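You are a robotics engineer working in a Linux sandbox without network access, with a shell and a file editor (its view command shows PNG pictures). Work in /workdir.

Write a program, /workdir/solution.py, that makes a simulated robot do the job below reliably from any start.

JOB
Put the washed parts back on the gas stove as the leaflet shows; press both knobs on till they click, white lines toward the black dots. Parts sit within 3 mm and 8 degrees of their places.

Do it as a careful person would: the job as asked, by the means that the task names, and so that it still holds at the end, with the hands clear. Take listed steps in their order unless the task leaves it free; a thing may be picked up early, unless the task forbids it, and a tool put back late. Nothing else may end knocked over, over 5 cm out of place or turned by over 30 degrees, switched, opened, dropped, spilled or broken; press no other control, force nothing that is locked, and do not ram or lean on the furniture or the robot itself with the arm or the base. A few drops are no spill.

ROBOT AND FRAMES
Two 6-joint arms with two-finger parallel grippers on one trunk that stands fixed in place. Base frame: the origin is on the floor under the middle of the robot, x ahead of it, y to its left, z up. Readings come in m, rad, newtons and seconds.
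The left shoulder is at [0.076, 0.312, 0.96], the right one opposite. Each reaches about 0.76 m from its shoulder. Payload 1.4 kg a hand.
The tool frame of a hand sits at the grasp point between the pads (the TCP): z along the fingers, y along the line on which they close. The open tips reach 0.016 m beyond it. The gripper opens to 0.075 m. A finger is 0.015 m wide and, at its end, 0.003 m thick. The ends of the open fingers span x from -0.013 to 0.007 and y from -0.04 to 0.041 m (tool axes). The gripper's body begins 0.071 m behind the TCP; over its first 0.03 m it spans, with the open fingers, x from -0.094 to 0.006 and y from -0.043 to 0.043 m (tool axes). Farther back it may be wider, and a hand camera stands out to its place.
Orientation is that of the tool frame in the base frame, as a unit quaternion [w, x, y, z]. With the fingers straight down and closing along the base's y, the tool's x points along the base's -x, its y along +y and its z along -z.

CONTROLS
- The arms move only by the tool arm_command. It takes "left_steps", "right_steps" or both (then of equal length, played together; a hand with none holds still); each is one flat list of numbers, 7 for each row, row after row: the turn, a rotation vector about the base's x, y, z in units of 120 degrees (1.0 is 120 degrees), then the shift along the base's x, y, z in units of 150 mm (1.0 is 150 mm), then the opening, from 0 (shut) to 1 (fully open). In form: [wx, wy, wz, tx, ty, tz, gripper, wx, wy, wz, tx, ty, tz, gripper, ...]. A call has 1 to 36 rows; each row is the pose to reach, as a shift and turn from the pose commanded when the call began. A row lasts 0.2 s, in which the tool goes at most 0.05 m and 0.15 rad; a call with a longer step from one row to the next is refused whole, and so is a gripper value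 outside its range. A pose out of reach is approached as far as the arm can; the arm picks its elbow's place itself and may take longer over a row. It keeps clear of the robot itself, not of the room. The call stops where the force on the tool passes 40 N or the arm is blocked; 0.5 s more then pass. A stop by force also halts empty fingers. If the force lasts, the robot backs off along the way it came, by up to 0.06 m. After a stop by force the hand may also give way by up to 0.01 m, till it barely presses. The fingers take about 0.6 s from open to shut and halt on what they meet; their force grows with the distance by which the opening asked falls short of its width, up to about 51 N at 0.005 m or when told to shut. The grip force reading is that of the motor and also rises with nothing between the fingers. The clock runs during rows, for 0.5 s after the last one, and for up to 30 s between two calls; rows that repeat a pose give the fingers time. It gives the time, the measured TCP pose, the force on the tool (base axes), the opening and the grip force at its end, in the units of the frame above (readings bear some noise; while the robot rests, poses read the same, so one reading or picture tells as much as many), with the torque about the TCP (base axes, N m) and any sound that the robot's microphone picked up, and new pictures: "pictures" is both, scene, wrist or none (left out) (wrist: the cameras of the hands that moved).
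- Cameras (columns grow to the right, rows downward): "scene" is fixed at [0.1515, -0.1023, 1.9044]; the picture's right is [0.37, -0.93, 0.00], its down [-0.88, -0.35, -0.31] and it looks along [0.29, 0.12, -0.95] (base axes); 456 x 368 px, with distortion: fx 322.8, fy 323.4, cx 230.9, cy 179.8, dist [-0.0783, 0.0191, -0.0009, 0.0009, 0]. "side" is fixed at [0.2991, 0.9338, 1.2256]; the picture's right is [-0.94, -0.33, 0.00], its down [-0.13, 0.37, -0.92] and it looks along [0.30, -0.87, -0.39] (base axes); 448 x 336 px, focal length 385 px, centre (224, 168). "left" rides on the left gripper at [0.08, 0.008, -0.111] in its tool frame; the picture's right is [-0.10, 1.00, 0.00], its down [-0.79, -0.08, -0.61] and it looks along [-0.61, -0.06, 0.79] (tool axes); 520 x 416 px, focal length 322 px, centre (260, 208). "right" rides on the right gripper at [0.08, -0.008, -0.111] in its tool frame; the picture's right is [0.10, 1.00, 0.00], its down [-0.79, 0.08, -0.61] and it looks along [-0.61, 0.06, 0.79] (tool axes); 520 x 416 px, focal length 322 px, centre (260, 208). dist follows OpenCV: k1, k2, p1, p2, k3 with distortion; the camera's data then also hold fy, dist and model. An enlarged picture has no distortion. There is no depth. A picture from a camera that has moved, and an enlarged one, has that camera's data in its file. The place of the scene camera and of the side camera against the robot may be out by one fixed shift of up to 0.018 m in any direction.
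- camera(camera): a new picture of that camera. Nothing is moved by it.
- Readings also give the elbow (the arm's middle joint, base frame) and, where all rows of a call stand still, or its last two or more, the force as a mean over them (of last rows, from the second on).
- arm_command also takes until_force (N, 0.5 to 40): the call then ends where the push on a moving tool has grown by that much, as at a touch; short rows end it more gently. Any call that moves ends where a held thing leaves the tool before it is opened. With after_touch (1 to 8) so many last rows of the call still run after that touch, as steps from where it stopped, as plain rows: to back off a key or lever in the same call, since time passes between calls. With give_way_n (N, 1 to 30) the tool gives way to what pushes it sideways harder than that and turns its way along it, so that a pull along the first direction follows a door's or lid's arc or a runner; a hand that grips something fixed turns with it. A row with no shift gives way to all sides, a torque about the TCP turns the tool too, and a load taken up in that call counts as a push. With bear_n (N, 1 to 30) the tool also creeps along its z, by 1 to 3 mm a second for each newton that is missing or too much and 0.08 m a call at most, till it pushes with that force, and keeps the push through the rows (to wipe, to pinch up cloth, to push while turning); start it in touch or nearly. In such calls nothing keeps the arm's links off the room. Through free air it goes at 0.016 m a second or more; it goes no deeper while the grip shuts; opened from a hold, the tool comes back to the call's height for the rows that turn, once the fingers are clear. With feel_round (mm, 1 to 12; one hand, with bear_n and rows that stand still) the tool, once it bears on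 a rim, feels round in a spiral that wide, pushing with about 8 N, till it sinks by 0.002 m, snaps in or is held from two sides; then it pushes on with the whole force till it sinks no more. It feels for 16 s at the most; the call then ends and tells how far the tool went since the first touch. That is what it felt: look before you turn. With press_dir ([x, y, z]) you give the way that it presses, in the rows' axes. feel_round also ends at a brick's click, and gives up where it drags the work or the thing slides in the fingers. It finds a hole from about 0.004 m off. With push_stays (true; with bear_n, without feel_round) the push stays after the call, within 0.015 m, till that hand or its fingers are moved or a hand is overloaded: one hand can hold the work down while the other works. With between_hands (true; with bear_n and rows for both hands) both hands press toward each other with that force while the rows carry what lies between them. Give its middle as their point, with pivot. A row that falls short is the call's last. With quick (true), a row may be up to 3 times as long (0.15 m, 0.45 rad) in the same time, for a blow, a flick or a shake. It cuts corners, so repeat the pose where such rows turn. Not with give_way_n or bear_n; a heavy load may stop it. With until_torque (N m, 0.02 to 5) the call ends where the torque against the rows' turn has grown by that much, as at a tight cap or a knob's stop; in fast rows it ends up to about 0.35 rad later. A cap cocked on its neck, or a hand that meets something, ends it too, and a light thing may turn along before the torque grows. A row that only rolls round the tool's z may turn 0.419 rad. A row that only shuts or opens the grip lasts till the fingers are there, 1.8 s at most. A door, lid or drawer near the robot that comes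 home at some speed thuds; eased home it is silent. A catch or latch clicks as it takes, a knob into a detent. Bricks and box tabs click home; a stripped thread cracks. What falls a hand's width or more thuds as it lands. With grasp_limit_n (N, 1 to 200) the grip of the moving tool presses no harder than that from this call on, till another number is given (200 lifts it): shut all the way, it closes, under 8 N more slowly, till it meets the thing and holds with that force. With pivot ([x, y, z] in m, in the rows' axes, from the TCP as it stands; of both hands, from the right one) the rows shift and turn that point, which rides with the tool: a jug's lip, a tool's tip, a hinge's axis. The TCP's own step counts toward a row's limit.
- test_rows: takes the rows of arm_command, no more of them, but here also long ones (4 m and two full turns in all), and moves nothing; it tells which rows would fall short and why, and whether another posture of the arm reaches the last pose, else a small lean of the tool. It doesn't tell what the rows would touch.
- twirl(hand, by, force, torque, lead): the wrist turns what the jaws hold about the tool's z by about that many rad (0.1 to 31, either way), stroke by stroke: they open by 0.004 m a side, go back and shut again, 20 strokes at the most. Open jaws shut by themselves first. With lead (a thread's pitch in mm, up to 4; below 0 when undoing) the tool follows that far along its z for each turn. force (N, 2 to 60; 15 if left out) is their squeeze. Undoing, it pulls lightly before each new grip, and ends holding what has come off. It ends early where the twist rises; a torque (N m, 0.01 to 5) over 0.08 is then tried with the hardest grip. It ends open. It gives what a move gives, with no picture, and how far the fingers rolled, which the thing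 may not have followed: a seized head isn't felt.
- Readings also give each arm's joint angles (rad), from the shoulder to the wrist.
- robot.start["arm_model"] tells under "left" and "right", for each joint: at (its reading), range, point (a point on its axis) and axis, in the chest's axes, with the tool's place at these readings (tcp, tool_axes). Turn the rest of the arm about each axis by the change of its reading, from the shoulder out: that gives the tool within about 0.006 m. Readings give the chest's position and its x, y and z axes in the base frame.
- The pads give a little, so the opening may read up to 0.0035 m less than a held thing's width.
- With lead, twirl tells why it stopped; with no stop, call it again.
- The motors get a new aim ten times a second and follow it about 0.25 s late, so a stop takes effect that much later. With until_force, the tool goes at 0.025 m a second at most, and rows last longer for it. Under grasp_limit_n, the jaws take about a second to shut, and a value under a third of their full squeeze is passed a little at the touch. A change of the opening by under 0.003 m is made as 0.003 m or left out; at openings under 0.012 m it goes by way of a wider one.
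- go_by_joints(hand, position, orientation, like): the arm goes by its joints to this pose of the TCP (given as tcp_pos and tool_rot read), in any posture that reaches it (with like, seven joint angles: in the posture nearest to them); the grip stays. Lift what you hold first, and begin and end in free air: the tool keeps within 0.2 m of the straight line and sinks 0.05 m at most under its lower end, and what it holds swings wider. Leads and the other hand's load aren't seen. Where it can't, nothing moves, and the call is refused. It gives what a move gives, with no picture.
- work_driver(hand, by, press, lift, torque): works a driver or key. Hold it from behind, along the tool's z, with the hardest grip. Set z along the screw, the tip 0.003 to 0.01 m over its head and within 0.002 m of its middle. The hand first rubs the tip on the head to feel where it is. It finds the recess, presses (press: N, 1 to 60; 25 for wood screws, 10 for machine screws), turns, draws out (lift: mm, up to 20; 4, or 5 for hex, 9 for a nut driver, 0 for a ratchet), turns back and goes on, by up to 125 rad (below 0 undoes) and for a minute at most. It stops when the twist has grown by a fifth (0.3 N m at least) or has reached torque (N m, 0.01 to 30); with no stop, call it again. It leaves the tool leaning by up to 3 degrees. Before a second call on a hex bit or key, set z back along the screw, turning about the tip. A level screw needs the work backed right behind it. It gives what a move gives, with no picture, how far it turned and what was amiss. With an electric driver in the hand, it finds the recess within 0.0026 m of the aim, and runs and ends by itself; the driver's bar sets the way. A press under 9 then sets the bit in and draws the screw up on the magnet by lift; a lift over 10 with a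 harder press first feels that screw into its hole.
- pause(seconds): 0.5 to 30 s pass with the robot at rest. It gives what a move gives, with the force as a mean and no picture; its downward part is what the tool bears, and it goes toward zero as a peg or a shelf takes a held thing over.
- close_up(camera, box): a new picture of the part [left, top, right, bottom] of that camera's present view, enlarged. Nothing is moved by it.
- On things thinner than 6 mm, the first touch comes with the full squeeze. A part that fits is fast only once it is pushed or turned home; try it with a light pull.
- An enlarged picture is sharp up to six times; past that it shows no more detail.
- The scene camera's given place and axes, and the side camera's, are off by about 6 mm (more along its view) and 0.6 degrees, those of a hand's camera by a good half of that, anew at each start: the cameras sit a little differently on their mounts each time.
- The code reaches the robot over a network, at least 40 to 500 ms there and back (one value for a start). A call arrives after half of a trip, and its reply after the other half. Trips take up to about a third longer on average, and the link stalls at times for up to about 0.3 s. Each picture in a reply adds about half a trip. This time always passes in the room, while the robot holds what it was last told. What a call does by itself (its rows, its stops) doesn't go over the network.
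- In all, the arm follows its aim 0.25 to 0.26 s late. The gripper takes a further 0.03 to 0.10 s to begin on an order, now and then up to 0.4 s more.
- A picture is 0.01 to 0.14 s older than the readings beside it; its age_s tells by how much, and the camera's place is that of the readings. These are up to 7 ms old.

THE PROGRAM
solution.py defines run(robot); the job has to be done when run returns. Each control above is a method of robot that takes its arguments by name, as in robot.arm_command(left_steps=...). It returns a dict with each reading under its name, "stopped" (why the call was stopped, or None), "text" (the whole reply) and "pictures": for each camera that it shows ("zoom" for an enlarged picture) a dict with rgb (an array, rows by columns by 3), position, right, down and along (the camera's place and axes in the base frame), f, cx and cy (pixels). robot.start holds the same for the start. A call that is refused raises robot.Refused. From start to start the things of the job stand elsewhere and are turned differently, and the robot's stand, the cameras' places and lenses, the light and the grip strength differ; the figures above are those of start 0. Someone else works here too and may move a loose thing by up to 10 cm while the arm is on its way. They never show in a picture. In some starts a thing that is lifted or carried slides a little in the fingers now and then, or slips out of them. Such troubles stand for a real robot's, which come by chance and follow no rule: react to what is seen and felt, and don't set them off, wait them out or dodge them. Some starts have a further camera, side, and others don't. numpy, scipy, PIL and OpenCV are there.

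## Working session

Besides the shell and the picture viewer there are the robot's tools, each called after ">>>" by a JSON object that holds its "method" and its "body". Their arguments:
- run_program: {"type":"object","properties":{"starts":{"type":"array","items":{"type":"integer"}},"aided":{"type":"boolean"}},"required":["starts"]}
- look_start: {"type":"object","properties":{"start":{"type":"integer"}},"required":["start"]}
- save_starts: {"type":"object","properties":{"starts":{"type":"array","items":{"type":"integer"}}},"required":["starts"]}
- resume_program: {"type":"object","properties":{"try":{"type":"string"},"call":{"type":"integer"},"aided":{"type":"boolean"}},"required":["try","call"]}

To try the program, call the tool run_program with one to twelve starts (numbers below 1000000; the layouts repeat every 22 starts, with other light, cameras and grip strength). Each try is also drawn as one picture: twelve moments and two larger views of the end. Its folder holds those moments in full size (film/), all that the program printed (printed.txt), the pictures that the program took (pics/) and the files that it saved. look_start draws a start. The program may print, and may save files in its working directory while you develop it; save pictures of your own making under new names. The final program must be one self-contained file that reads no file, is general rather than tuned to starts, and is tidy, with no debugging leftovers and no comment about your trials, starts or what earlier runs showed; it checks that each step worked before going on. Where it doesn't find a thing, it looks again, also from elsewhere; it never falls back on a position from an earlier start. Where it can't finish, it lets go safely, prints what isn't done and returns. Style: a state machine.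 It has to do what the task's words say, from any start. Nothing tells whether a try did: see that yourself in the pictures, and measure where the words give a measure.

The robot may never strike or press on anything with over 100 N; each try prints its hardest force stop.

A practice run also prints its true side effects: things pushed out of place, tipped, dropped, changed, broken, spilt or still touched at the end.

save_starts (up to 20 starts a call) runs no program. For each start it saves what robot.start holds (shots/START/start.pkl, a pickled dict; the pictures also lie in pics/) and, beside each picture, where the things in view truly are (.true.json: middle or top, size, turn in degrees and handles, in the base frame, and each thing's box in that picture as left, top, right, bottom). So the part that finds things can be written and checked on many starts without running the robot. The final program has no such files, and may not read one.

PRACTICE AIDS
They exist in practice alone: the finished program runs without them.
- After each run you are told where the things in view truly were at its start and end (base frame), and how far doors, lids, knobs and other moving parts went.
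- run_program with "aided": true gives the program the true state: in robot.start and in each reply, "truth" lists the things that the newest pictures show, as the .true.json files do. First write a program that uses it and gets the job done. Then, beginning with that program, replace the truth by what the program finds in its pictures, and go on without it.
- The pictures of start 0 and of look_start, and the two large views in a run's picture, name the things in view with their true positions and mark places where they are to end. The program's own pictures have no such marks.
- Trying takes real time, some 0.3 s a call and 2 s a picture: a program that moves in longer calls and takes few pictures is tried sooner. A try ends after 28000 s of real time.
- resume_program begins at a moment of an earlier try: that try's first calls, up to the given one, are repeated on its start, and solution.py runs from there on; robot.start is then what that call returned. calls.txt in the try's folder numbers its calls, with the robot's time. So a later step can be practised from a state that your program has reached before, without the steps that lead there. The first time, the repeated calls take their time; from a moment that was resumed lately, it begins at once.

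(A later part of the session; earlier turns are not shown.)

```bash
cd /workdir && cat dev/spy.py dev/log.py dev/stop4.py; echo ------; cat tools/res.py tools/shots.py tools/calls.py tools/dev.py; echo -----; cat /tmp/t8.py; cat /tmp/t7.py; ls tools dev /tmp/*.py
```

```text
import pickle, time as _time
np.set_printoptions(precision=4,suppress=True,linewidth=200)
class Spy:
    def __init__(s,robot):
        s.robot=robot; s.start=robot.start; s.Refused=robot.Refused; s.calls=[]; s.t0=_time.time(); s.wait=0
    def __getattr__(s,name):
        f=getattr(s.robot,name)
        def g(**kw):
            t=_time.time(); r=f(**kw); s.wait+=_time.time()-t
            s.calls.append(dict(name=name,kw=kw,wall=_time.time()-t,reply={k:v for k,v in r.items() if k not in('pictures',)}))
            odd=[l for l in r['text'].split('\n') if not l.startswith(('left','right','t:','chest','stops so'))]
            if name=='arm_command' and odd: print('  !',len(s.calls),odd)
            return r
        return g
    def dump(s):
        pickle.dump(s.calls,open('calls.pkl','wb')); print('wall',round(_time.time()-s.t0),'waited',round(s.wait),'cpu',round(_time.process_time()))

import base64, zlib, builtins, traceback
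_LOG=open('log.txt','w')
def print(*a): builtins.print(*a,file=_LOG,flush=True)
_U=spread(1,1,1,1)
def _fmt(v,n=1): return '['+' '.join(f'{x:.{n}f}' for x in v)+']'
class Dev(Job):
    stop_after=None
    def note(s,what,fit=None,ref=None,view=None,kind=None):
        n=len(s.robot.calls); txt=f'  #{n} {what}'
        if fit is not None:
            if fit.score: txt+=f' s{fit.score:.2f} m{fit.merit:.0f}'
            if ref is not None: txt+=' '+_fmt(difference(fit.pose,ref)/_U)
            if kind is not None: txt+=f' tilt{tilt_of(fit.pose)/DEG:.0f}'
        if what.startswith('down'): a=s.arm; txt+=f' lag{_fmt(difference(a.command,a.reading)[:3]/MM)} F{_fmt(a.force,0)}'
        print(txt)
        if view is not None:
            s.shots.append(dict(n=n,what=what,jpg=cv2.imencode('.png',view.rgb)[1],focal=view.focal,centre=view.centre,camera=view.camera,reported=view.reported,
              kind=kind.name if kind else None,pose=None if fit is None else fit.pose,ref=ref,tool=s.arm.tool,width=s.arm.width,stove=s.table.stove,hold=s.hold,part=s.table.parts.index(s.part) if s.part else -1))
    def snapshot(s,state):
        idx=lambda l,x: None if x is None else list(l).index(x)
        t=s.table
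        return dict(state=state.__name__,n=len(s.robot.calls),
          arms=[{k:v for k,v in a.__dict__.items() if k not in('robot','reply','lens','calibration')}|dict(cal=dict(a.calibration.__dict__),lens=(a.lens.camera,a.lens.focal,a.lens.centre,a.lens.size)) for a in s.arms],
          parked=[a in s.parked for a in s.arms],table=t and dict(stove=t.stove,boards=t.boards,parts=[{k:v for k,v in p.__dict__.items() if k!='kind'} for p in t.parts]),
          part=t and idx(t.parts,s.part),arm=idx(s.arms,s.arm),grip=s.part and s.grip in s.part.kind.grips and idx(s.part.kind.grips,s.grip),
          rest={k:v for k,v in s.__dict__.items() if k not in('robot','arms','parked','table','part','arm','grip','route','shots','snaps','scene') and not callable(v)},
          scene={k:v for k,v in getattr(s,'scene',{}).items()} and None)
    def restore(s,robot,d):
        s.robot=robot; s.arms=[]
        for x in d['arms']:
            a=Arm.__new__(Arm); x=dict(x); cal=x.pop('cal'); lens=x.pop('lens'); a.__dict__.update(x); a.robot=robot; a.reply=robot.start
            a.calibration=Calibration(a.base); a.calibration.__dict__.update(cal); a.lens=View.__new__(View); a.lens.camera,a.lens.focal,a.lens.centre,a.lens.size=lens; s.arms.append(a)
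        s.parked={a for a,p in zip(s.arms,d['parked']) if p}; s.table=Table(d['table']['stove'],d['table']['boards'])
        for p,x in zip(s.table.parts,d['table']['parts']): p.__dict__.update(x)
        s.part=None if d['part'] is None else s.table.parts[d['part']]; s.arm=None if d['arm'] is None else s.arms[d['arm']]
        s.grip=s.part and s.part.kind.grips[d['grip'] or 0]; s.__dict__.update(d['rest'])
        if s.part: s.route=Route(s.table,s.arms,s.part)
        robot.calls+=[None]*d['n']
        return getattr(s,d['state'])
    def go(s,state):
        s.shots=[]; s.snaps=[]
        try:
            while state:
                s.snaps.append(pickle.dumps(s.snapshot(state)))
                t=next((c['reply']['t'] for c in s.robot.calls[::-1] if c and 't' in c['reply']),0)
                name=state.__name__
                if name=='look': print('==',s.part.name,s.arm.name,f't{t:.0f}')
                extra=''
                if name in('approach','carry','align'): extra=f' g{s.part.kind.grips.index(s.grip)} lean{np.arccos(-s.hold[2,2])/DEG:.0f} w{s.arm.width:.1f} F{_fmt(s.arm.force,0)}'
                print(f'#{len(s.robot.calls)} {name}{extra}')
                state=s.step(state)
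                if state and s.stop_after and s.stop_after(state): break
        except Exception: print(traceback.format_exc()); builtins.print(traceback.format_exc()[-600:])
        finally:
            builtins.print('seated',''.join('X' if p.seated else '.' for p in s.table.parts),'tries',[p.tries for p in s.table.parts])
            s.robot.dump(); pickle.dump(dict(shots=s.shots,snaps=s.snaps),open('log.pkl','wb'))
RESUME=None
def run(robot):
    robot=Spy(robot)
    if RESUME:
        job=Dev.__new__(Dev); job.go(job.restore(robot,pickle.loads(zlib.decompress(base64.b64decode(RESUME)))))
    else:
        job=Dev(robot); job.go(job.wake)
Dev.stop_after=lambda s,state: state.__name__=='choose' and s.table.parts[2].seated
------
"""usage: res.py RUN CALL [state]: write dev/resume.py from the snapshot at that call"""
import sys,pickle,base64,zlib
L=pickle.load(open(f'/workdir/runs/{sys.argv[1]}/log.pkl','rb'))
S=[b for b in L['snaps'] if pickle.loads(b)['n']==int(sys.argv[2]) and (len(sys.argv)<4 or pickle.loads(b)['state']==sys.argv[3])]
print(pickle.loads(S[0])['state']); open('/workdir/dev/resume.py','w').write('RESUME=%r\n'%base64.b64encode(zlib.compress(S[0])))
exec(open('/workdir/tools/dev.py').read())
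def shotview(s):
    v=View.__new__(View); v.rgb=cv2.imdecode(s['jpg'],1); v.focal=s['focal']; v.centre=s['centre']; v.camera=s['camera']; v.reported=s['reported']
    v.size=np.array(v.rgb.shape[1::-1]); v._slopes={}; v._fields={}; v.screens=[(hand_screen(round(s['width'])),s['tool'],1.5*MM)]; return v
def shots(run): return pickle.load(open(f'/workdir/runs/{run}/log.pkl','rb'))['shots']
if __name__=='__main__':
    ims=[];labs=[]
    run=sys.argv[1]; lo,hi=int(sys.argv[2]),int(sys.argv[3]); sc=float(sys.argv[4]) if len(sys.argv)>4 else 0.6
    for s in shots(run):
        if lo<=s['n']<=hi:
            v=shotview(s); items=[(KINDS[s['kind']].shape,s['pose'])] if s['pose'] is not None and s['kind'] else [(STOVE,s['stove'])]
            ims.append(draw(v,items,sc,1.3)); labs.append(f"{s['n']} {s['what']}")
    mont(ims,min(len(ims),int(1900/(520*sc))),labels=labs)
import pickle,sys,numpy as np
np.set_printoptions(precision=4,suppress=True,linewidth=200)
C=pickle.load(open(f'/workdir/runs/{sys.argv[1]}/calls.pkl','rb'))
for i in range(int(sys.argv[2]),min(int(sys.argv[3])+1,len(C)+1)):
    c=C[i-1]
    if not c or c['name'] in('close_up','camera'): continue
    r=c['reply']; h='left' if 'left_steps' in c['kw'] or c['kw'].get('hand')=='left' else 'right'
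    rows=np.reshape(c['kw'].get(h+'_steps',[0]*7),(-1,7))
    print(i,h[0],f"t{r['t']}",len(rows),'d',(rows[-1,3:6]*150).round(1),'g%.0f'%(rows[-1,6]*75),'p',(np.array(r[h+'_tcp_pos'])*1000).round(1),'F',np.round(r[h+'_contact_force']),'M',r[h+'_moment'],'w%.1f'%(r[h+'_grip_width']*1000),'gf',r[h+'_gripper_force'],{k:v for k,v in c['kw'].items() if 'steps' not in k} or '',r['stopped'] or '',[l for l in r['text'].split('\n') if not l.startswith(('left','right','t:','chest','stopped'))] or '')
import sys,os,glob,pickle,json,time
sys.path.insert(0,'/workdir/tools')
for _f in sorted(glob.glob('/workdir/src/*.py')): exec(compile(open(_f).read(),_f,'exec'))
from lib import load
from mont import mont
np.set_printoptions(precision=4,suppress=True,linewidth=200)
def draw(view,items,scale=1.0,gain=1.0,crop=None):
    im=cv2.resize(np.clip(255*(view.rgb[:,:,::-1]/255.)**(1/gain),0,255).astype(np.uint8),None,fx=scale,fy=scale,interpolation=cv2.INTER_CUBIC)
    allp=[]
    for k,(shape,T) in enumerate(items):
        P,t=view.visible_edges(shape,T)
        if len(P)==0: continue
        px,n=view.trace(T,P,t); allp.append(px)
        for p in px: cv2.circle(im,tuple(np.round(((p+0.5)*scale-0.5)*8).astype(int)),7,[(0,255,0),(255,0,255),(255,255,0),(0,128,255)][k%4],-1,cv2.LINE_AA,3)
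    if crop and allp:
        px=allp[0]*scale; c=(px.min(0)+px.max(0))/2; h=max((px.max(0)-px.min(0)).max()*0.65,20)
        M=np.array([[crop/2/h,0,crop/2-c[0]*crop/2/h],[0,crop/2/h,crop/2-c[1]*crop/2/h]])
        im=cv2.warpAffine(im,M,(crop,crop))
    return im
def bundle(build,par,free,obs,sig=None,iters=6,window=1.0,verbose=True):
    """obs: list of [views,T]; refine the shape's parameters and all poses"""
    par=dict(par); sig=spread(20,20,10,10) if sig is None else sig
    for it in range(iters):
        shape=build(**par); H=np.zeros((len(free),)*2); g=np.zeros(len(free)); sc=[]
        alts=[build(**(par|{k:par[k]+1e-4})) for k in free]
        for o in obs:
            f=refine(shape,o[1],o[0],sig,window=window*MM,rounds=5); o[1]=T=f.pose; sc.append(f.score)
            A=np.zeros((6+len(free),)*2); b=np.zeros(6+len(free))
            for view in o[0]:
                eye=apply(inverse(T),view.eye)
                def raw(s):
                    h=s.hides; s.hides=lambda p,e,margin=0: np.zeros(len(p),bool); r=s.edges(eye); s.hides=h; return r
                P,t=raw(shape); keep=~shape.hides(P,eye,-0.12*MM); W=apply(T,P); keep&=view.inside(view.project(W))&((W-view.eye)@view.camera[:3,2]>0.03)
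                for scr,pl,m in view.screens: keep&=~scr.hides(apply(inverse(pl),W),apply(inverse(pl),view.eye),m)
                if keep.sum()<8: continue
                px,n=view.trace(T,P[keep],t[keep]); s=view.scale(W[keep].mean(0))
                off,fa=view.nearest_edges(px,n,max(2.0,window*MM*s*(1 if it<iters-2 else 0.5)))
                J=[]
                for k in range(6):
                    e=np.zeros(6); e[k]=1e-6; J.append(np.sum((view.project(apply(nudged(T,e),P[keep]))-px)*n,1)/1e-6)
                for a in alts:
                    Q=raw(a)[0]
                    J.append(np.sum((view.project(apply(T,Q[keep]))-px)*n,1)/1e-4 if len(Q)==len(P) else 0*off)
                J=np.array(J).T; A+=J.T@(fa[:,None]*J); b+=J.T@(fa*off)
            A[:6,:6]+=np.diag(sig**-2.0); K=A[6:,:6]@np.linalg.inv(A[:6,:6])
            H+=A[6:,6:]-K@A[:6,6:]; g+=b[6:]-K@b[:6]
        C=np.linalg.inv(H+np.eye(len(free))*0.3); d=C@g
        for k,x in zip(free,d): par[k]+=x
    if verbose: print('scores',np.round(sc,2)); print(', '.join(f'{k}={par[k]:.2f}±{s:.2f}' for k,s in zip(free,np.sqrt(np.diag(C)))))
    return par
KINDS={k.name:k for k in (*BODIES,*CROWNS,*CAPS,SUPPORT,KNOB)}
def wristview(l):
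    v=View(l['pic']); v.camera=l['camera']; v.screens=[(hand_screen(75),l['tool'],1.5*MM)]; return v
def centre_of(kind,T):
    c=kind.shape.cloud; return apply(T,(c.min(0)+c.max(0))/2)
-----
exec(open('/workdir/tools/dev.py').read())
P=pickle.load(open('/tmp/poses1.pkl','rb'))
class FA(Arm):
    def __init__(s,name):
        s.name=name; s.sign=1 if name=='left' else -1; s.base=np.array((0.06,0.3*s.sign,0.96)); s.calibration=Calibration(s.base); s.calibration.errors[:]=0
arms=[FA('left'),FA('right')]
def short(k): return k.name[0]+k.name.split()[-1][:3]
for st in map(int,sys.argv[1:]):
    L=pickle.load(open(f'runs/011_start{st}/log.pkl','rb')); v=mosaic(L['tiles']); S=L['stove']; off=L['off'].copy(); off[2]=S[2,3]-0.809
    B=[shifted(b.pose,-off) for b in find_boards(v,S)]; tb=Table(shifted(S,-off),B)
    for (s,i),(name,T,score,c,ground,t) in P.items():
        if s!=st: continue
        k=KINDS[name]; T=shifted(T,c-centre_of(k,T)-off) if k is not SUPPORT else shifted(T,c-centre_of(k,T)-off)
        cand=[p for p in tb.parts if p.kind is k]
        p=cand[0] if len(cand)==1 or T[1,3]>tb.stove[1,3] else cand[1]
        p.pose=T
    row=[]; t0=time.time()
    for p in tb.parts:
        if p.pose is None: row.append(short(p.kind)+' ??'); continue
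        txt=short(p.kind)
        for leg in range(3):
            r=Route(tb,arms,p); h=r.best_hold()
            if h is None: txt+=' NONE'; break
            a,g,G=h; pl=r.best_place(a,g,G); W=p.pose@G
            txt+=f" {a.name[0].upper()}g{p.kind.grips.index(g)} l{np.arccos(-G[2,2])/DEG:.0f}"+(f" c{r.total:.1f}" if leg==0 else '')
            p.pose=pl[1]
            if pl[0]=='seat': break
        p.seated=True; p.pose=tb.seat(p); row.append(txt)
    print(st,round(tb.stove[1,3],2),' | '.join(row),round(time.time()-t0))
exec(open('/workdir/tools/dev.py').read())
SM=(*BODIES,*CROWNS,*CAPS,KNOB)
def short(k): return k.name[0]+k.name.split()[-1][:3]
for st in map(int,sys.argv[1:]):
    L=pickle.load(open(f'runs/011_start{st}/log.pkl','rb')); v=mosaic(L['tiles']); S=L['stove']; table=S[2,3]-STOVE_HEIGHT
    off=L['off'].copy(); off[2]=S[2,3]-0.8095
    T=[t for t in L['truth'] if t['name'] in KINDS and 'support' not in t['name']]
    def allowed(p):
        x,y,_=apply(inverse(S),p); return -0.27<x<0.24 and abs(y)<0.57 and not (x>-0.15 and abs(y)<0.2)
    t0=time.time(); spots=round_spots(v,table+0.025,allowed,24)
    print(st,len(spots))
    for i,p in enumerate(spots):
        near=[t for t in T if length((np.array(t['centre'])+off-p)[:2])<0.025]
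        r=[(recognise(k,v,stances(k,table+0.006,p,(20,40) if k is not KNOB else (30,)),10*MM,spread(5,5,6,10),2),k) for k in SM]
        r.sort(key=lambda a:-a[0].merit)
        if near or r[0][0].merit>45: print('  ',i,(short(KINDS[near[0]['name']])+' t%d'%near[0]['tilt']) if near else '--',p[:2].round(2),' '.join(f"{short(k)}:{f.merit:.0f}/{f.score:.2f}/t{tilt_of(f.pose)/DEG:.0f}" for f,k in r[:3]))
    print('   time',round(time.time()-t0))
/tmp/a.py
/tmp/b1.py
/tmp/f1.py
/tmp/f2.py
/tmp/f3.py
/tmp/lag.py
/tmp/parts.py
/tmp/s2.py
/tmp/s3.py
/tmp/s4.py
/tmp/stove.py
/tmp/sup.py
/tmp/t1.py
/tmp/t10.py
/tmp/t2.py
/tmp/t3.py
/tmp/t4.py
/tmp/t5.py
/tmp/t6.py
/tmp/t7.py
/tmp/t8.py
/tmp/t9.py
/tmp/v1.py
/tmp/v2.py
/tmp/v3.py

dev:
collect.py
log.py
spy.py
stop4.py
touch.py

tools:
calls.py
dev.py
errmodel.py
exp_base.py
kin.py
lib.py
mont.py
res.py
shots.py
truth.py
```

```bash
cd /workdir && ls runs/014_start4 runs/014_start0 | head -40; ls start0/pics; cat /tmp/b1.py; cat runs/014_start4/log.txt | head -150
```

```text
runs/014_start0:
calls.pkl
calls.txt
film
film.png
log.pkl
log.txt
pics
printed.txt
solution.py

runs/014_start4:
calls.pkl
calls.txt
film
film.png
log.pkl
log.txt
pics
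printed.txt
solution.py
000_left.json
000_left.png
000_right.json
000_right.png
000_scene.json
000_scene.png
000_side.json
000_side.png
__name__='x'; exec(open('/workdir/tools/shots.py').read())
ALL=[s for r in('014_start0','014_start4','014_start10','014_start14') for s in shots(r) if s['pose'] is not None and not(r=='014_start0' and s['n']>209)]
def obs(kind,whats=('look','approach','in hand'),n=24):
    S=[s for s in ALL if s['kind']==kind and s['what'] in whats]; return [[[shotview(s)],s['pose']] for s in S[::max(1,len(S)//n)]]
def knob(R,hb,bev,hx,hy,hm,gap,top,r,l0,l1,lw,lz):
    s=Shape(1.2); s.disc(R,0,hb,bev)
    for xs in((-hx,-gap),(gap,hx)): s.box(xs,(-hy,hy),(hb,hm))
    s.rounded_box((-hx,hx),(-hy,hy),(hm,top),r); s.outline([(l0,-lw,lz),(l1,-lw,lz),(l1,lw,lz),(l0,lw,lz)]); return s
def crown(R,h,bev,b,bb):
    s=Shape(1.5); s.disc(R,0,h,bev); s.bore(b,0,h); s.ring(b,h-bb); s.ring(b+bb,h); s.ring(b,0); return s
def cap(R,h,r,d):
    s=Shape(1.5); s.cylinder(R,0,h); s.cylinder(r,-d,0,rims='bottom'); return s
def body(R,h,bev,sr,sd,cr,top,cb,b,tl,tw,th,hr,hx):
    s=Shape(1.5); s.cylinder(sr,-sd,0,rims='bottom'); s.disc(R,0,h,bev); s.cylinder(cr,h,top-cb); s.bore(b,h,top); s.ring(cr-cb,top); s.ring(b,top)
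    s.box((-R-tl,-R+1.2),(-tw,tw),(0,th)); s.ring(hr,th,(-R-hx,0)); return s
def support(F,bw,z0,z1,r0,r1,pw,p0,pz,top,fr,fz):
    s=Shape(4)
    for q in range(4):
        s.box((F-bw,F+bw),(-F-bw,F+bw),(z0,z1),q,'y'); s.box((r0,r1),(-pw,pw),(z1,top),q,'z'); s.box((p0,r1),(-pw,pw),(pz,top),q)
        s.cylinder(fr,fz,z0,about_z(q*np.pi/2)[:2,:2]@[F,F],'bottom',2)
    return s
if sys.argv[1]=='a':
    O=obs('gas knob',('look','approach','placed'))
    for o in O: o[1]=shifted(o[1],-0.02*(o[1][:3,3]-o[0][0].eye))
    p=dict(R=18,hb=9,bev=.5,hx=18,hy=5.5,hm=15,gap=5.5,top=24,r=2,l0=1,l1=18,lw=2.5,lz=24.2)
    sh=knob(**p)
    for o in O: o[1]=polish(sh,refine(sh,o[1],o[0],spread(5,5,5,5)),o[0],spread(5,5,5,5),spread(2,2,2,2),8).pose
    p=bundle(knob,p,[k for k in p if k!='R'],O,window=0.6); mont([draw(o[0][0],[(knob(**p),o[1])],2,1.8,380) for o in O[:10]],5)
    for k,R in(('large',29),('small',21)): p=dict(R=R,h=16,bev=.6,b=13.2,bb=.6); bundle(crown,p,['h','bev','b','bb'],obs(k+' burner crown'),window=0.6)
    for k,R in(('large',30),('small',22)): p=dict(R=R,h=6.5,r=12.4,d=6); bundle(cap,p,['h','r','d'],obs(k+' burner cap'),window=0.8)
else:
    for k,R in(('large',33),('small',25)):
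        p=dict(R=R,h=9,bev=.5,sr=12,sd=21,cr=12.4,top=18,cb=.9,b=8.7,tl=17,tw=8,th=5,hr=3.85,hx=9); bundle(body,p,[k for k in p if k!='R'],obs(k+' burner body'),window=0.6)
    p=dict(F=68,bw=4,z0=14,z1=22,r0=62,r1=72,pw=3,p0=34,pz=48,top=58,fr=4.7,fz=0.5); bundle(support,p,[k for k in p if k not in('F','top')],obs('pan support'),window=1)
#0 wake
#0 survey
  #11 found small burner crown of the right burner s0.73 m134 [-204.6 473.7 -68.6 -1.0 0.5 1.9]
  #11 found large burner body of the left burner s0.62 m196 [-91.5 451.8 -47.8 -0.0 0.9 -6.6]
  #11 found pan support of the left burner s0.66 m577 [89.8 361.6 -62.1 -2.1 5.1 43.6]
  #11 found large burner cap of the left burner s0.89 m120 [-162.3 287.2 -46.5 13.2 -13.0 5.6]
  #11 found gas knob of the left burner s0.64 m101 [-87.5 263.9 -56.0 -1.4 2.4 70.0]
  #11 found large burner crown of the left burner s0.79 m180 [-216.1 -226.0 -53.8 -12.7 6.8 -0.3]
  #11 found small burner cap of the right burner s0.80 m88 [29.9 -255.8 -46.2 9.8 4.8 -1.4]
  #11 found small burner body of the right burner s0.64 m161 [-70.0 -279.8 -34.3 0.3 0.7 90.1]
  #11 found gas knob of the right burner s0.68 m90 [-179.2 -306.2 -54.6 3.8 -1.1 -153.1]
  #11 found pan support of the right burner s0.76 m874 [52.4 -397.1 -60.7 4.5 0.1 4.2]
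#11 calibrate
  #12 stove s0.76 m580 [4.9 14.1 -14.6 -0.2 -0.1 -1.7]
  #13 stove s0.72 m438 [-0.3 1.0 0.2 0.1 -0.2 -0.2]
  #14 stove s0.72 m491 [1.2 -1.5 1.7 0.3 -0.4 -0.3]
  #16 stove s0.76 m637 [-7.1 23.3 -28.3 -0.4 4.1 0.2]
  #17 stove s0.68 m414 [0.5 0.3 -1.4 -0.1 0.2 -0.1]
  #18 stove s0.66 m446 [4.1 3.2 0.2 0.2 -0.0 0.5]
#18 choose
== large burner body of the left burner left t72
#18 look
  #20 look s0.69 m195 [4.5 1.0 -0.9 -0.0 -1.3 -0.7] tilt0
  #20 drop -0.8
#20 approach g0 lean50 w75.0 F[-7 -1 -0]
  #22 approach s0.64 m116 [1.0 1.7 0.8 -0.1 -0.4 -0.2] tilt1
#22 grasp
#29 carry g0 lean50 w24.2 F[6 2 -3]
  #30 in hand s0.58 m86 [-0.4 0.2 -0.5 -0.6 0.8 -0.3] tilt1
#31 align g0 lean50 w24.2 F[-5 2 -0]
  #32 in hand s0.64 m118 [0.4 -0.6 0.0 -0.5 -0.3 0.2] tilt0
  #32 stove s0.61 m440 [0.9 1.0 0.1 -0.1 -0.1 0.0]
  #32 wide
#32 insert
  #36 down lined up [-0.5 0.2 26.5 0.1 0.2 0.1] lag[3.3 -1.7 2.0] F[-6 3 -2]
  #37 down [-0.0 -0.9 20.5 0.0 0.3 -0.1] lag[2.9 -0.6 1.5] F[-2 1 1]
  #38 down [1.6 -1.2 18.2 -0.3 -0.3 -0.0] lag[1.3 -0.3 -2.7] F[-2 2 5]
  #39 down [3.9 -2.4 17.6 -0.7 -1.1 0.1] lag[-1.1 1.0 -8.5] F[-5 3 8]
#39 release
  #40 in hand s0.57 m82 [-1.2 -0.0 0.1 3.0 5.5 -0.8] tilt5
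#43 check
  #44 stove s0.69 m507 [-1.3 -1.2 0.2 -0.0 -0.0 -0.2]
  #44 placed s0.54 m77 [3.4 -1.7 11.2 3.6 9.6 -0.5] tilt10
  #44 wide
#44 choose
== large burner body of the left burner right t119
#45 look
  #47 look s0.60 m119 [-2.6 3.9 -1.1 -0.6 0.0 1.1] tilt10
  #47 drop -12.7
#47 approach g0 lean50 w75.0 F[-9 -4 -1]
  #49 approach s0.58 m105 [1.3 -2.4 1.2 0.1 0.0 -0.2] tilt10
#49 grasp
#57 carry g0 lean50 w24.1 F[-0 -1 -3]
  #58 in hand s0.67 m125 [0.5 0.3 -0.7 2.0 -0.7 -0.3] tilt10
#59 align g0 lean48 w24.1 F[4 1 -2]
  #60 in hand s0.68 m125 [0.3 0.1 -0.3 0.0 -0.2 -0.1] tilt0
  #60 stove s0.59 m243 [-1.3 2.1 0.1 0.3 0.0 0.6]
  #60 wide
#60 insert
  #65 down lined up [-0.2 -0.6 26.3 -0.0 -0.1 0.0] lag[0.8 0.5 -3.8] F[-6 -5 -2]
  #66 down [0.0 -0.3 20.3 -0.1 -0.0 0.0] lag[0.5 0.2 -4.3] F[0 -1 1]
  #67 down [0.9 0.3 15.0 0.0 -0.4 0.1] lag[-0.4 -0.4 -5.5] F[0 -1 2]
  #68 down [0.9 0.1 9.1 0.0 -0.4 0.1] lag[-0.5 -0.2 -6.1] F[2 1 2]
#68 release
  #69 in hand s0.62 m101 [-0.9 -0.4 0.1 -0.8 0.6 0.9] tilt1
#72 check
  #73 stove s0.65 m326 [-0.2 -2.6 0.3 0.0 -0.0 -0.4]
  #73 placed s0.50 m96 [1.5 1.1 -0.4 -0.5 0.3 1.1] tilt1
  #73 wide
#73 choose
== small burner body of the right burner right t160
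#73 look
  #75 look s0.70 m185 [-0.3 1.3 -4.6 -0.2 -0.7 -0.0] tilt0
  #75 drop -4.6
#75 approach g0 lean35 w75.0 F[-7 1 -0]
  #77 approach s0.59 m103 [0.3 -3.5 0.0 0.9 -0.2 0.0] tilt1
#77 grasp
#83 carry g0 lean35 w23.6 F[-1 -0 -3]
  #84 in hand s0.61 m84 [1.8 1.9 -0.1 -0.5 0.4 -0.6] tilt0
#85 align g0 lean36 w23.6 F[2 0 2]
  #86 in hand s0.70 m122 [-0.1 1.2 0.1 0.5 -0.7 0.4] tilt1
  #86 stove s0.61 m205 [-0.8 2.7 -0.5 -0.0 0.0 -0.1]
  #86 wide
#86 insert
  #92 down lined up [-2.5 0.2 23.2 -0.1 0.6 0.0] lag[4.1 -0.6 4.5] F[-6 -2 -2]
  #93 down [-1.2 0.2 20.5 -0.1 0.2 0.1] lag[2.8 -0.6 0.6] F[-0 0 1]
  #94 down [1.3 -0.4 18.4 -0.5 -0.7 -0.1] lag[0.4 -0.0 -3.9] F[4 1 6]
  #95 down [2.6 -0.3 10.1 -0.5 -1.0 -0.1] lag[-1.0 -0.2 -2.2] F[2 -0 2]
  #96 down [2.4 -0.8 4.9 -0.5 -0.8 -0.2] lag[-0.8 0.3 -3.4] F[-1 0 5]
  #97 down [2.4 -1.4 -0.5 -0.7 -1.1 -0.2] lag[-0.8 0.9 -4.4] F[6 2 6]
#97 release
  #98 in hand s0.64 m91 [-0.6 0.6 -0.4 1.7 4.4 -1.8] tilt4
#101 check
  #102 stove s0.53 m229 [-0.1 0.8 0.9 0.1 -0.0 0.0]
  #102 placed s0.60 m103 [2.2 -0.6 -0.7 -0.0 0.1 -2.1] tilt0
  #102 wide
#102 choose
== large burner crown of the left burner right t207
#102 look
  #104 look s0.77 m155 [4.9 -1.4 -6.8 0.1 -17.4 0.9] tilt16
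  #104 drop -2.3
#104 approach g0 lean45 w75.0 F[1 0 -1]
  #106 approach s0.78 m138 [2.1 -3.2 1.0 -0.4 -2.3 0.8] tilt18
#106 grasp
#112 carry g0 lean45 w56.1 F[4 -2 -4]
  #113 in hand s0.84 m123 [1.2 2.4 0.6 -0.2 0.4 -0.1] tilt18
#114 align g0 lean45 w56.1 F[0 0 1]
  #115 in hand s0.89 m137 [-0.2 0.8 -0.5 0.1 -0.1 -0.0] tilt1
  #115 stove s0.56 m169 [-0.7 0.7 -1.0 -0.1 0.1 0.1]
  #115 wide
#115 insert
  #121 down lined up [-0.2 -0.6 11.9 -0.4 0.2 -0.0] lag[2.7 0.5 2.3] F[3 1 -0]
  #122 down [1.0 -0.1 7.9 -0.1 -0.2 -0.1] lag[1.5 -0.0 -0.3] F[1 1 1]
  #123 down [0.0 -0.3 1.3 -0.2 -0.0 -0.1] lag[2.4 0.1 -0.2] F[0 1 1]
  #124 down [0.0 0.2 -0.5 -0.2 -0.0 -0.1] lag[2.4 -0.4 -1.3] F[1 0 3]
#124 release
  #125 in hand s0.89 m101 [0.5 0.3 -0.2 0.2 -0.1 -0.0] tilt0
#128 check
  #129 stove s0.55 m211 [0.2 -1.8 0.8 0.1 0.1 -0.3]
  #129 placed s0.78 m102 [2.7 2.1 -0.7 0.0 -0.0 0.0] tilt0
  #129 wide
#129 choose
== small burner crown of the right burner left t257
#130 look
  #132 look s0.79 m148 [3.3 4.7 -0.4 1.6 -0.9 11.1] tilt1
  #132 drop -0.3
#132 approach g1 lean40 w75.0 F[-6 -2 -0]
  #134 approach s0.75 m100 [2.5 -2.2 -1.5 -1.0 -0.1 -0.0] tilt1
#134 grasp
#140 carry g1 lean40 w40.8 F[3 -0 -4]
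  #141 in hand s0.78 m91 [0.5 0.4 0.2 0.3 0.2 -0.1] tilt0
#142 align g1 lean40 w40.8 F[-5 4 0]
  #143 in hand s0.87 m105 [0.0 0.7 0.5 0.0 -0.2 0.0] tilt0
  #143 stove s0.49 m178 [-0.3 -0.1 -0.8 -0.2 0.2 -0.2]
  #143 wide
#143 insert
  #148 down lined up [0.4 0.4 2.8 0.0 -0.0 0.0] lag[2.3 -1.0 -0.6] F[-4 2 -1]
  #149 down [1.0 0.2 -0.0 -0.1 -0.3 0.0] lag[1.7 -0.7 -2.1] F[5 -5 2]
#149 release
  #150 in hand s0.78 m88 [0.4 -0.6 -0.2 -0.0 0.1 -0.0] tilt0
#153 check
  #154 stove s0.49 m230 [-0.5 -0.1 0.1 0.1 0.3 -0.1]
  #154 placed s0.74 m103 [1.1 -1.2 -0.4 -0.0 0.1 0.0] tilt0
  #154 wide
#154 choose
== small burner crown of the right burner right t300
#155 look
  #157 look s0.77 m135 [-0.1 3.1 -3.2 0.7 -0.9 90.8] tilt1
  #157 drop -3.9
#157 approach g1 lean35 w75.0 F[-7 -4 -2]
```

View /workdir/start0/pics/000_scene.png

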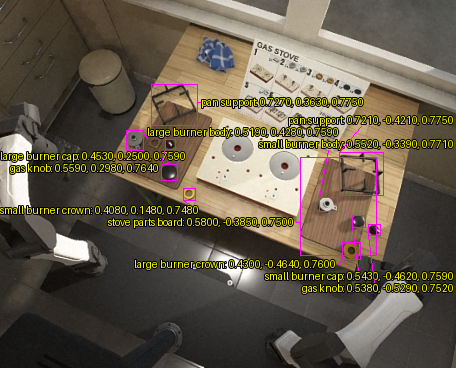

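View /workdir/runs/014_start4/film.png

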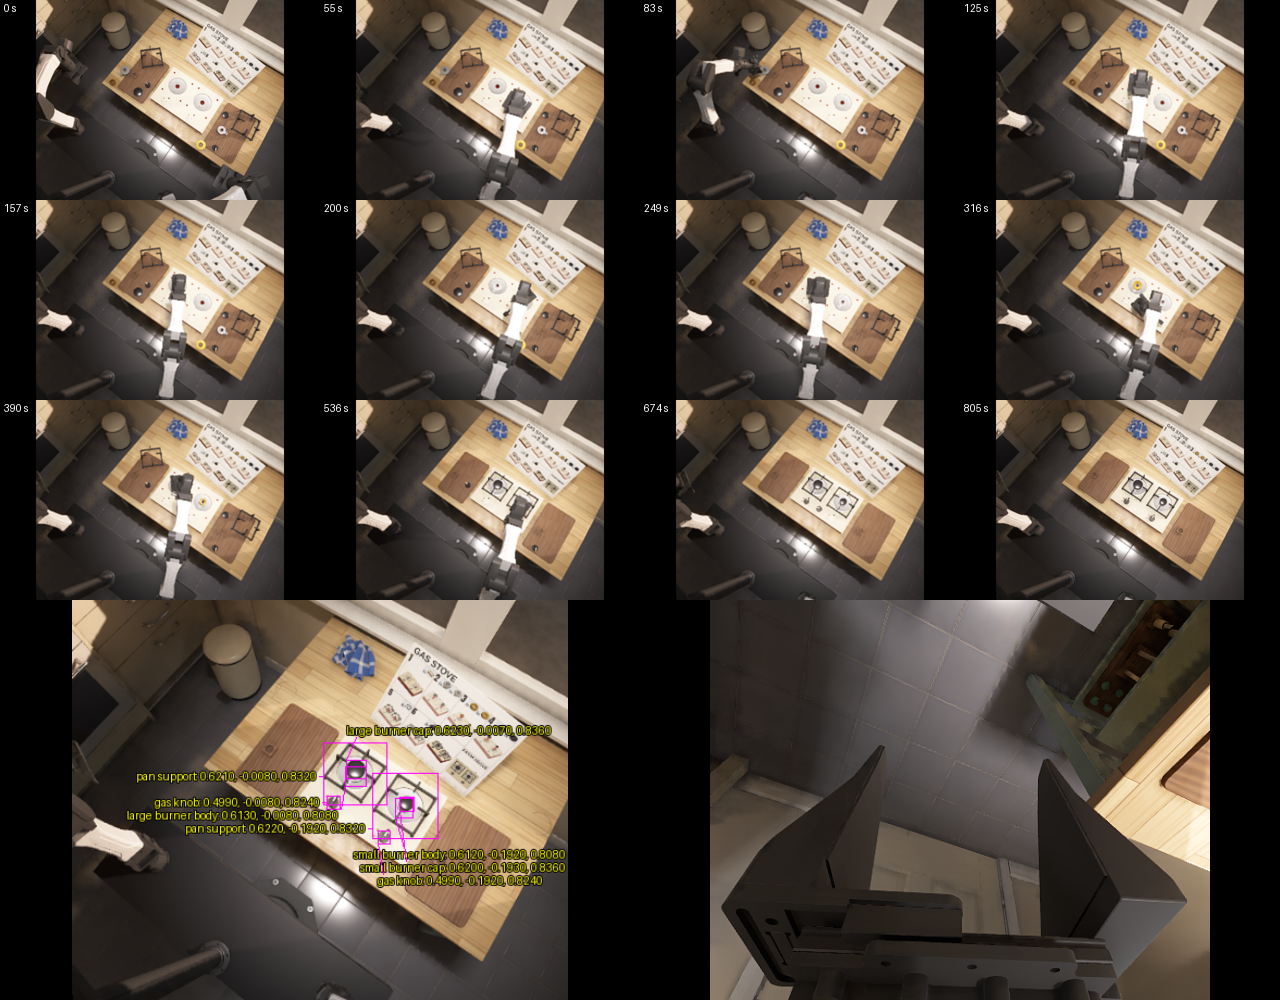

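```bash
cd /workdir && sed -n 150,420p runs/014_start4/log.txt | grep -v -E "wide$|^#[0-9]+ (insert|check|choose|release|grasp)$" | tail -130; cat tools/truth.py | head -30
```

```text
  #273 in hand s0.60 m291 [0.8 -0.5 0.7 0.0 -0.0 -0.0] tilt5
#274 align g0 lean60 w5.8 F[-0 1 -1]
  #275 in hand s0.59 m256 [0.1 -0.0 -0.2 -0.0 -0.0 0.1] tilt3
  #275 stove s0.69 m340 [1.5 -0.7 0.6 -0.4 -0.3 0.2]
  #279 down lined up [-0.2 0.2 10.7 -0.4 -0.0 -0.0] lag[2.6 -1.1 -1.4] F[2 -1 -2]
  #280 down [-0.2 -0.1 4.8 -0.4 -0.0 -0.0] lag[2.7 -0.8 -2.0] F[-0 -1 -1]
  #281 down [0.9 -0.6 0.5 -0.6 -0.4 -0.1] lag[1.6 -0.2 -3.9] F[0 -0 1]
  #282 in hand s0.54 m205 [-0.1 0.2 -0.3 0.0 0.0 0.0] tilt1
  #286 stove s0.76 m398 [-0.8 -1.2 -1.6 0.1 0.0 -0.1]
  #286 placed s0.64 m392 [-0.2 -0.0 0.4 -0.0 -0.1 -0.5] tilt0
== pan support of the right burner right t497
#287 look
  #289 look s0.68 m515 [0.6 -0.5 -0.9 -0.0 -0.0 0.4] tilt4
  #289 drop -1.3
#289 approach g0 lean40 w75.0 F[-10 3 -1]
  #291 approach s0.62 m379 [-1.4 -2.7 1.0 -0.3 -0.3 -0.2] tilt4
#298 carry g0 lean40 w5.8 F[11 -6 -5]
  #299 in hand s0.56 m313 [0.8 0.0 -0.3 -0.0 0.0 0.1] tilt4
#300 align g0 lean40 w5.8 F[0 -0 -1]
  #301 in hand s0.62 m380 [-0.2 -0.3 0.0 0.1 0.1 -0.1] tilt1
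  #301 stove s0.72 m256 [1.7 -1.5 -0.4 -0.3 -0.3 -0.3]
  #306 down lined up [0.9 -0.3 9.5 0.2 -0.2 -0.1] lag[-0.4 0.8 5.0] F[-0 0 -6]
  #307 down [1.5 -0.4 6.9 0.3 -0.3 -0.0] lag[-1.0 0.9 1.1] F[-0 1 -1]
  #308 down [1.0 -0.3 1.0 0.3 -0.1 -0.0] lag[-0.5 0.7 0.6] F[-1 1 -1]
  #309 down [1.0 0.2 0.3 0.3 -0.2 0.1] lag[-0.5 0.2 -1.3] F[-1 -1 1]
  #310 in hand s0.62 m376 [0.2 -0.3 0.1 -0.2 -0.0 -0.1] tilt0
  #314 stove s0.75 m206 [-2.3 2.4 0.2 0.1 -0.2 0.4]
  #314 placed s0.64 m479 [1.8 0.3 -0.1 -0.2 0.2 -0.2] tilt0
== gas knob of the left burner left t543
#315 look
  #317 look s0.66 m85 [3.1 0.4 -6.6 4.0 3.9 0.0] tilt5
  #317 drop -7.4
#317 approach g1 lean35 w74.6 F[-7 2 -1]
  #319 approach s0.59 m61 [-1.0 -0.2 3.1 -0.9 -2.1 -0.8] tilt3
#325 carry g1 lean35 w35.0 F[-2 -1 -2]
  #326 in hand s0.68 m60 [1.2 -0.2 1.5 -0.5 -0.9 1.3] tilt2
#327 align g1 lean34 w35.0 F[0 0 2]
  #328 in hand s0.74 m73 [0.3 0.6 0.0 0.1 0.2 -0.1] tilt0
  #328 stove s0.55 m179 [1.4 -0.4 1.1 -0.2 -0.2 -0.1]
  #334 down lined up [0.3 0.4 16.0 -0.0 0.0 -0.2] lag[-0.0 -2.1 -1.0] F[-5 4 -0]
  #335 down [0.3 0.2 12.2 -0.1 -0.0 -0.2] lag[-0.0 -1.8 -3.7] F[-0 -0 2]
  #336 down [0.4 0.5 5.1 -0.1 -0.1 -0.2] lag[-0.0 -2.0 -3.0] F[1 -1 2]
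  #337 down [0.6 -0.0 1.3 -0.2 -0.0 -0.2] lag[-0.2 -1.5 -5.7] F[-2 2 6]
  #338 down [-0.1 -1.1 0.7 -1.0 0.2 -0.1] lag[0.5 -0.4 -8.0] F[6 0 9]
#338 press
  #339 down press [-0.2 -1.1 0.0 -1.0 0.2 0.1] lag[0.6 -0.4 -10.3] F[3 0 12]
  ! 340 ['heard: snap']
  #340 down press [-0.7 -1.2 -1.7 -1.0 0.2 0.1] lag[1.1 -0.3 -11.6] F[1 2 14]
  #341 down press [-0.6 -1.2 -2.2 -1.1 0.1 -0.0] lag[1.0 -0.3 -14.1] F[-5 4 16]
  #342 down press [-0.8 -1.4 -2.8 -1.2 0.2 -0.0] lag[1.2 -0.1 -16.5] F[-5 5 20]
  #343 down press [-1.1 -1.6 -3.3 -1.4 0.3 -0.1] lag[1.5 0.1 -19.0] F[-2 5 23]
  #344 down press [-1.0 -1.4 -4.1 -1.6 0.3 0.0] lag[1.4 0.0 -21.2] F[-10 8 25]
  #345 down press [-1.5 -1.3 -6.9 -1.6 0.5 -0.1] lag[2.0 -0.1 -21.4] F[-5 8 28]
  #346 down press [-2.0 -1.0 -9.3 -1.7 0.6 0.1] lag[2.5 -0.4 -22.0] F[-8 9 28]
  #348 in hand s0.70 m65 [-0.1 0.7 0.3 4.0 0.3 1.4] tilt1
  #352 stove s0.60 m174 [1.0 0.5 1.5 -0.1 -0.1 0.0]
  #352 placed s0.61 m70 [0.3 -3.7 -1.1 -1.6 0.7 2.3] tilt2
== gas knob of the right burner right t605
#354 look
  #356 look s0.64 m93 [0.2 -0.9 -4.9 3.4 0.6 -0.5] tilt4
  #356 drop -5.2
#356 approach g0 lean5 w75.0 F[-7 1 0]
  #358 approach s0.57 m55 [-0.5 0.7 -1.1 -1.1 1.6 -0.7] tilt2
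#365 carry g0 lean5 w10.3 F[0 -0 -2]
  #366 in hand s0.64 m56 [-1.9 -1.6 -1.9 -4.2 4.2 3.5] tilt4
#367 align g0 lean2 w10.3 F[-1 -0 2]
  #368 in hand s0.63 m50 [-0.2 1.6 1.0 0.1 -0.9 1.5] tilt1
  #368 stove s0.68 m82 [1.9 3.6 0.0 0.5 -0.3 -0.2]
  #370 down lined up [0.5 0.1 2.2 0.1 -0.0 -0.2] lag[1.1 3.1 -0.8] F[-10 -4 0]
  #371 down [1.3 0.6 -0.7 0.1 0.1 -0.2] lag[0.4 2.6 -1.6] F[-1 -0 1]
  #372 in hand s0.65 m55 [-0.5 1.3 1.7 0.6 -0.4 -0.2] tilt1
  #376 stove s0.64 m90 [1.0 -1.4 0.9 0.0 0.1 -0.2]
  #376 placed s0.55 m64 [-1.0 1.6 -0.8 -0.8 1.8 -1.7] tilt2
== gas knob of the right burner right t640
#376 look
  #378 look s0.62 m69 [1.6 3.3 -5.3 -1.0 2.6 -4.3] tilt5
  #378 drop -7.6
== gas knob of the right burner left t657
#379 look
  #382 look s0.56 m61 [-2.7 -4.5 4.1 3.6 -3.1 0.4] tilt2
  #382 drop -2.8
== gas knob of the right burner right t675
#384 look
  #386 look s0.63 m70 [2.5 4.6 -4.7 -3.6 3.0 -0.5] tilt5
  #386 drop -8.2
== gas knob of the right burner left t691
#387 look
  #390 look s0.56 m58 [-2.5 -4.2 4.7 3.6 -3.0 0.6] tilt2
  #390 drop -2.8
== gas knob of the right burner right t710
#392 look
  #394 look s0.58 m62 [1.8 4.0 -3.4 -1.7 2.3 1.1] tilt4
  #394 drop -6.7
#394 approach g0 lean30 w75.0 F[-7 -2 -1]
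  #396 approach s0.53 m56 [-0.8 -2.5 5.1 0.0 -4.4 -1.4] tilt1
#401 carry g0 lean30 w10.3 F[0 2 -2]
  #402 in hand s0.55 m47 [0.9 1.4 -0.0 -1.3 -0.6 -1.8] tilt2
#403 align g0 lean31 w10.3 F[3 2 0]
  #404 in hand s0.63 m53 [-0.4 1.0 0.2 0.6 0.2 1.5] tilt1
  #404 stove s0.70 m220 [1.2 -1.6 -0.8 -0.2 -0.1 -0.3]
  #410 down lined up [0.4 0.7 16.5 -0.0 -0.1 0.1] lag[1.7 1.4 -0.1] F[4 -0 -1]
  #411 down [-0.3 -0.0 13.5 -0.1 -0.1 -0.0] lag[2.4 2.1 -3.6] F[-1 -1 7]
  #412 down [0.0 -1.1 11.7 -0.0 -0.1 0.0] lag[2.1 3.2 -8.3] F[-5 -0 21]
#413 align g0 lean32 w10.2 F[-0 0 -3]
  #414 in hand s0.63 m53 [-0.7 0.4 0.6 -0.0 -0.1 -1.0] tilt0
  #414 stove s0.67 m211 [-0.7 0.9 0.9 0.1 -0.0 0.2]
  #420 down lined up [1.0 0.9 16.4 -0.0 -0.2 0.2] lag[1.3 0.9 0.5] F[-5 -1 -1]
  #421 down [0.5 0.3 13.7 -0.0 -0.1 0.2] lag[1.8 1.5 -3.3] F[0 -0 9]
  #422 down [0.2 0.7 12.2 -0.2 -0.4 0.1] lag[2.1 1.1 -8.3] F[-8 -3 18]
#423 align g0 lean32 w10.2 F[-1 0 -3]
  #424 in hand s0.64 m56 [-0.1 -0.5 -0.4 -0.3 0.1 -0.6] tilt1
  #424 stove s0.67 m205 [-0.1 0.2 -0.1 -0.1 0.0 0.0]
  #429 down lined up [0.2 0.6 16.3 0.0 0.0 0.2] lag[1.0 0.7 -1.5] F[1 1 1]
  #430 down [-1.0 0.3 12.8 -0.1 0.3 0.3] lag[2.2 1.0 -4.5] F[-2 0 10]
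  #431 down [-1.0 -0.6 11.1 -0.2 0.0 0.3] lag[2.2 1.9 -9.3] F[-7 -1 22]
#432 align g0 lean32 w10.2 F[-3 -1 -2]
  #433 in hand s0.62 m53 [0.2 0.0 0.5 -0.1 -0.1 -0.1] tilt0
  #433 stove s0.67 m205 [0.2 -0.2 -0.0 -0.0 0.0 -0.1]
  #439 down lined up [-0.2 0.1 15.8 0.0 -0.1 0.0] lag[1.4 1.3 0.3] F[0 -0 -1]
  #440 down [-0.7 0.3 13.6 -0.0 0.1 0.2] lag[2.0 1.1 -4.0] F[-2 -1 8]
  #441 down [-1.0 0.1 11.9 -0.0 -0.2 0.2] lag[2.3 1.3 -8.8] F[-5 -2 20]
#442 align g0 lean32 w10.2 F[-1 -1 -3]
  #443 in hand s0.63 m53 [0.2 0.1 -0.0 0.3 -0.0 1.2] tilt0
  #443 stove s0.70 m212 [0.2 0.2 -0.2 -0.1 -0.1 -0.0]
  #446 down lined up [-0.4 -0.3 16.9 -0.1 0.5 -0.3] lag[2.7 0.9 -1.6] F[-2 -0 3]
  #447 down [0.6 -0.7 10.6 -0.3 0.3 -0.4] lag[1.8 1.2 -1.8] F[0 -1 2]
  #448 down [0.4 -0.2 4.4 -0.3 0.3 -0.4] lag[2.0 0.7 -2.1] F[0 0 2]
  #449 down [0.7 -1.7 0.5 -0.2 0.3 -0.5] lag[1.7 2.2 -4.1] F[-8 -2 9]
#449 press
  #450 down press [0.9 -0.2 0.0 -0.3 0.3 -0.5] lag[1.5 2.2 -6.6] F[-4 0 14]
import json,glob,sys,pickle
def things(s):
    out=[]
    for c in ['scene','side','left','right']:
        try: T=json.load(open(f'shots/{s}/pics/000_{c}.true.json'))['things']
        except Exception: continue
        for t in T:
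            if not any(t['name']==o['name'] and t['centre']==o['centre'] for o in out): out.append(t)
    return out
if __name__=='__main__':
    import collections
    D=collections.defaultdict(list)
    for s in range(24):
        for t in things(s):
            n=t['name']
            if n in('pan support','gas knob'): n+=' L' if t['centre'][1]>0 else ' R'
            D[n].append((s,t))
    for n,l in D.items():
        print(n, l[0][1]['size'])
        print('  '+' | '.join(f"{s}: {t['centre'][0]:.3f} {t['centre'][1]:.3f} {t['foot_top_z'][0]:.3f}-{t['foot_top_z'][1]:.3f} y{t['yaw']:.0f} t{t['tilt']}" for s,t in l))
```

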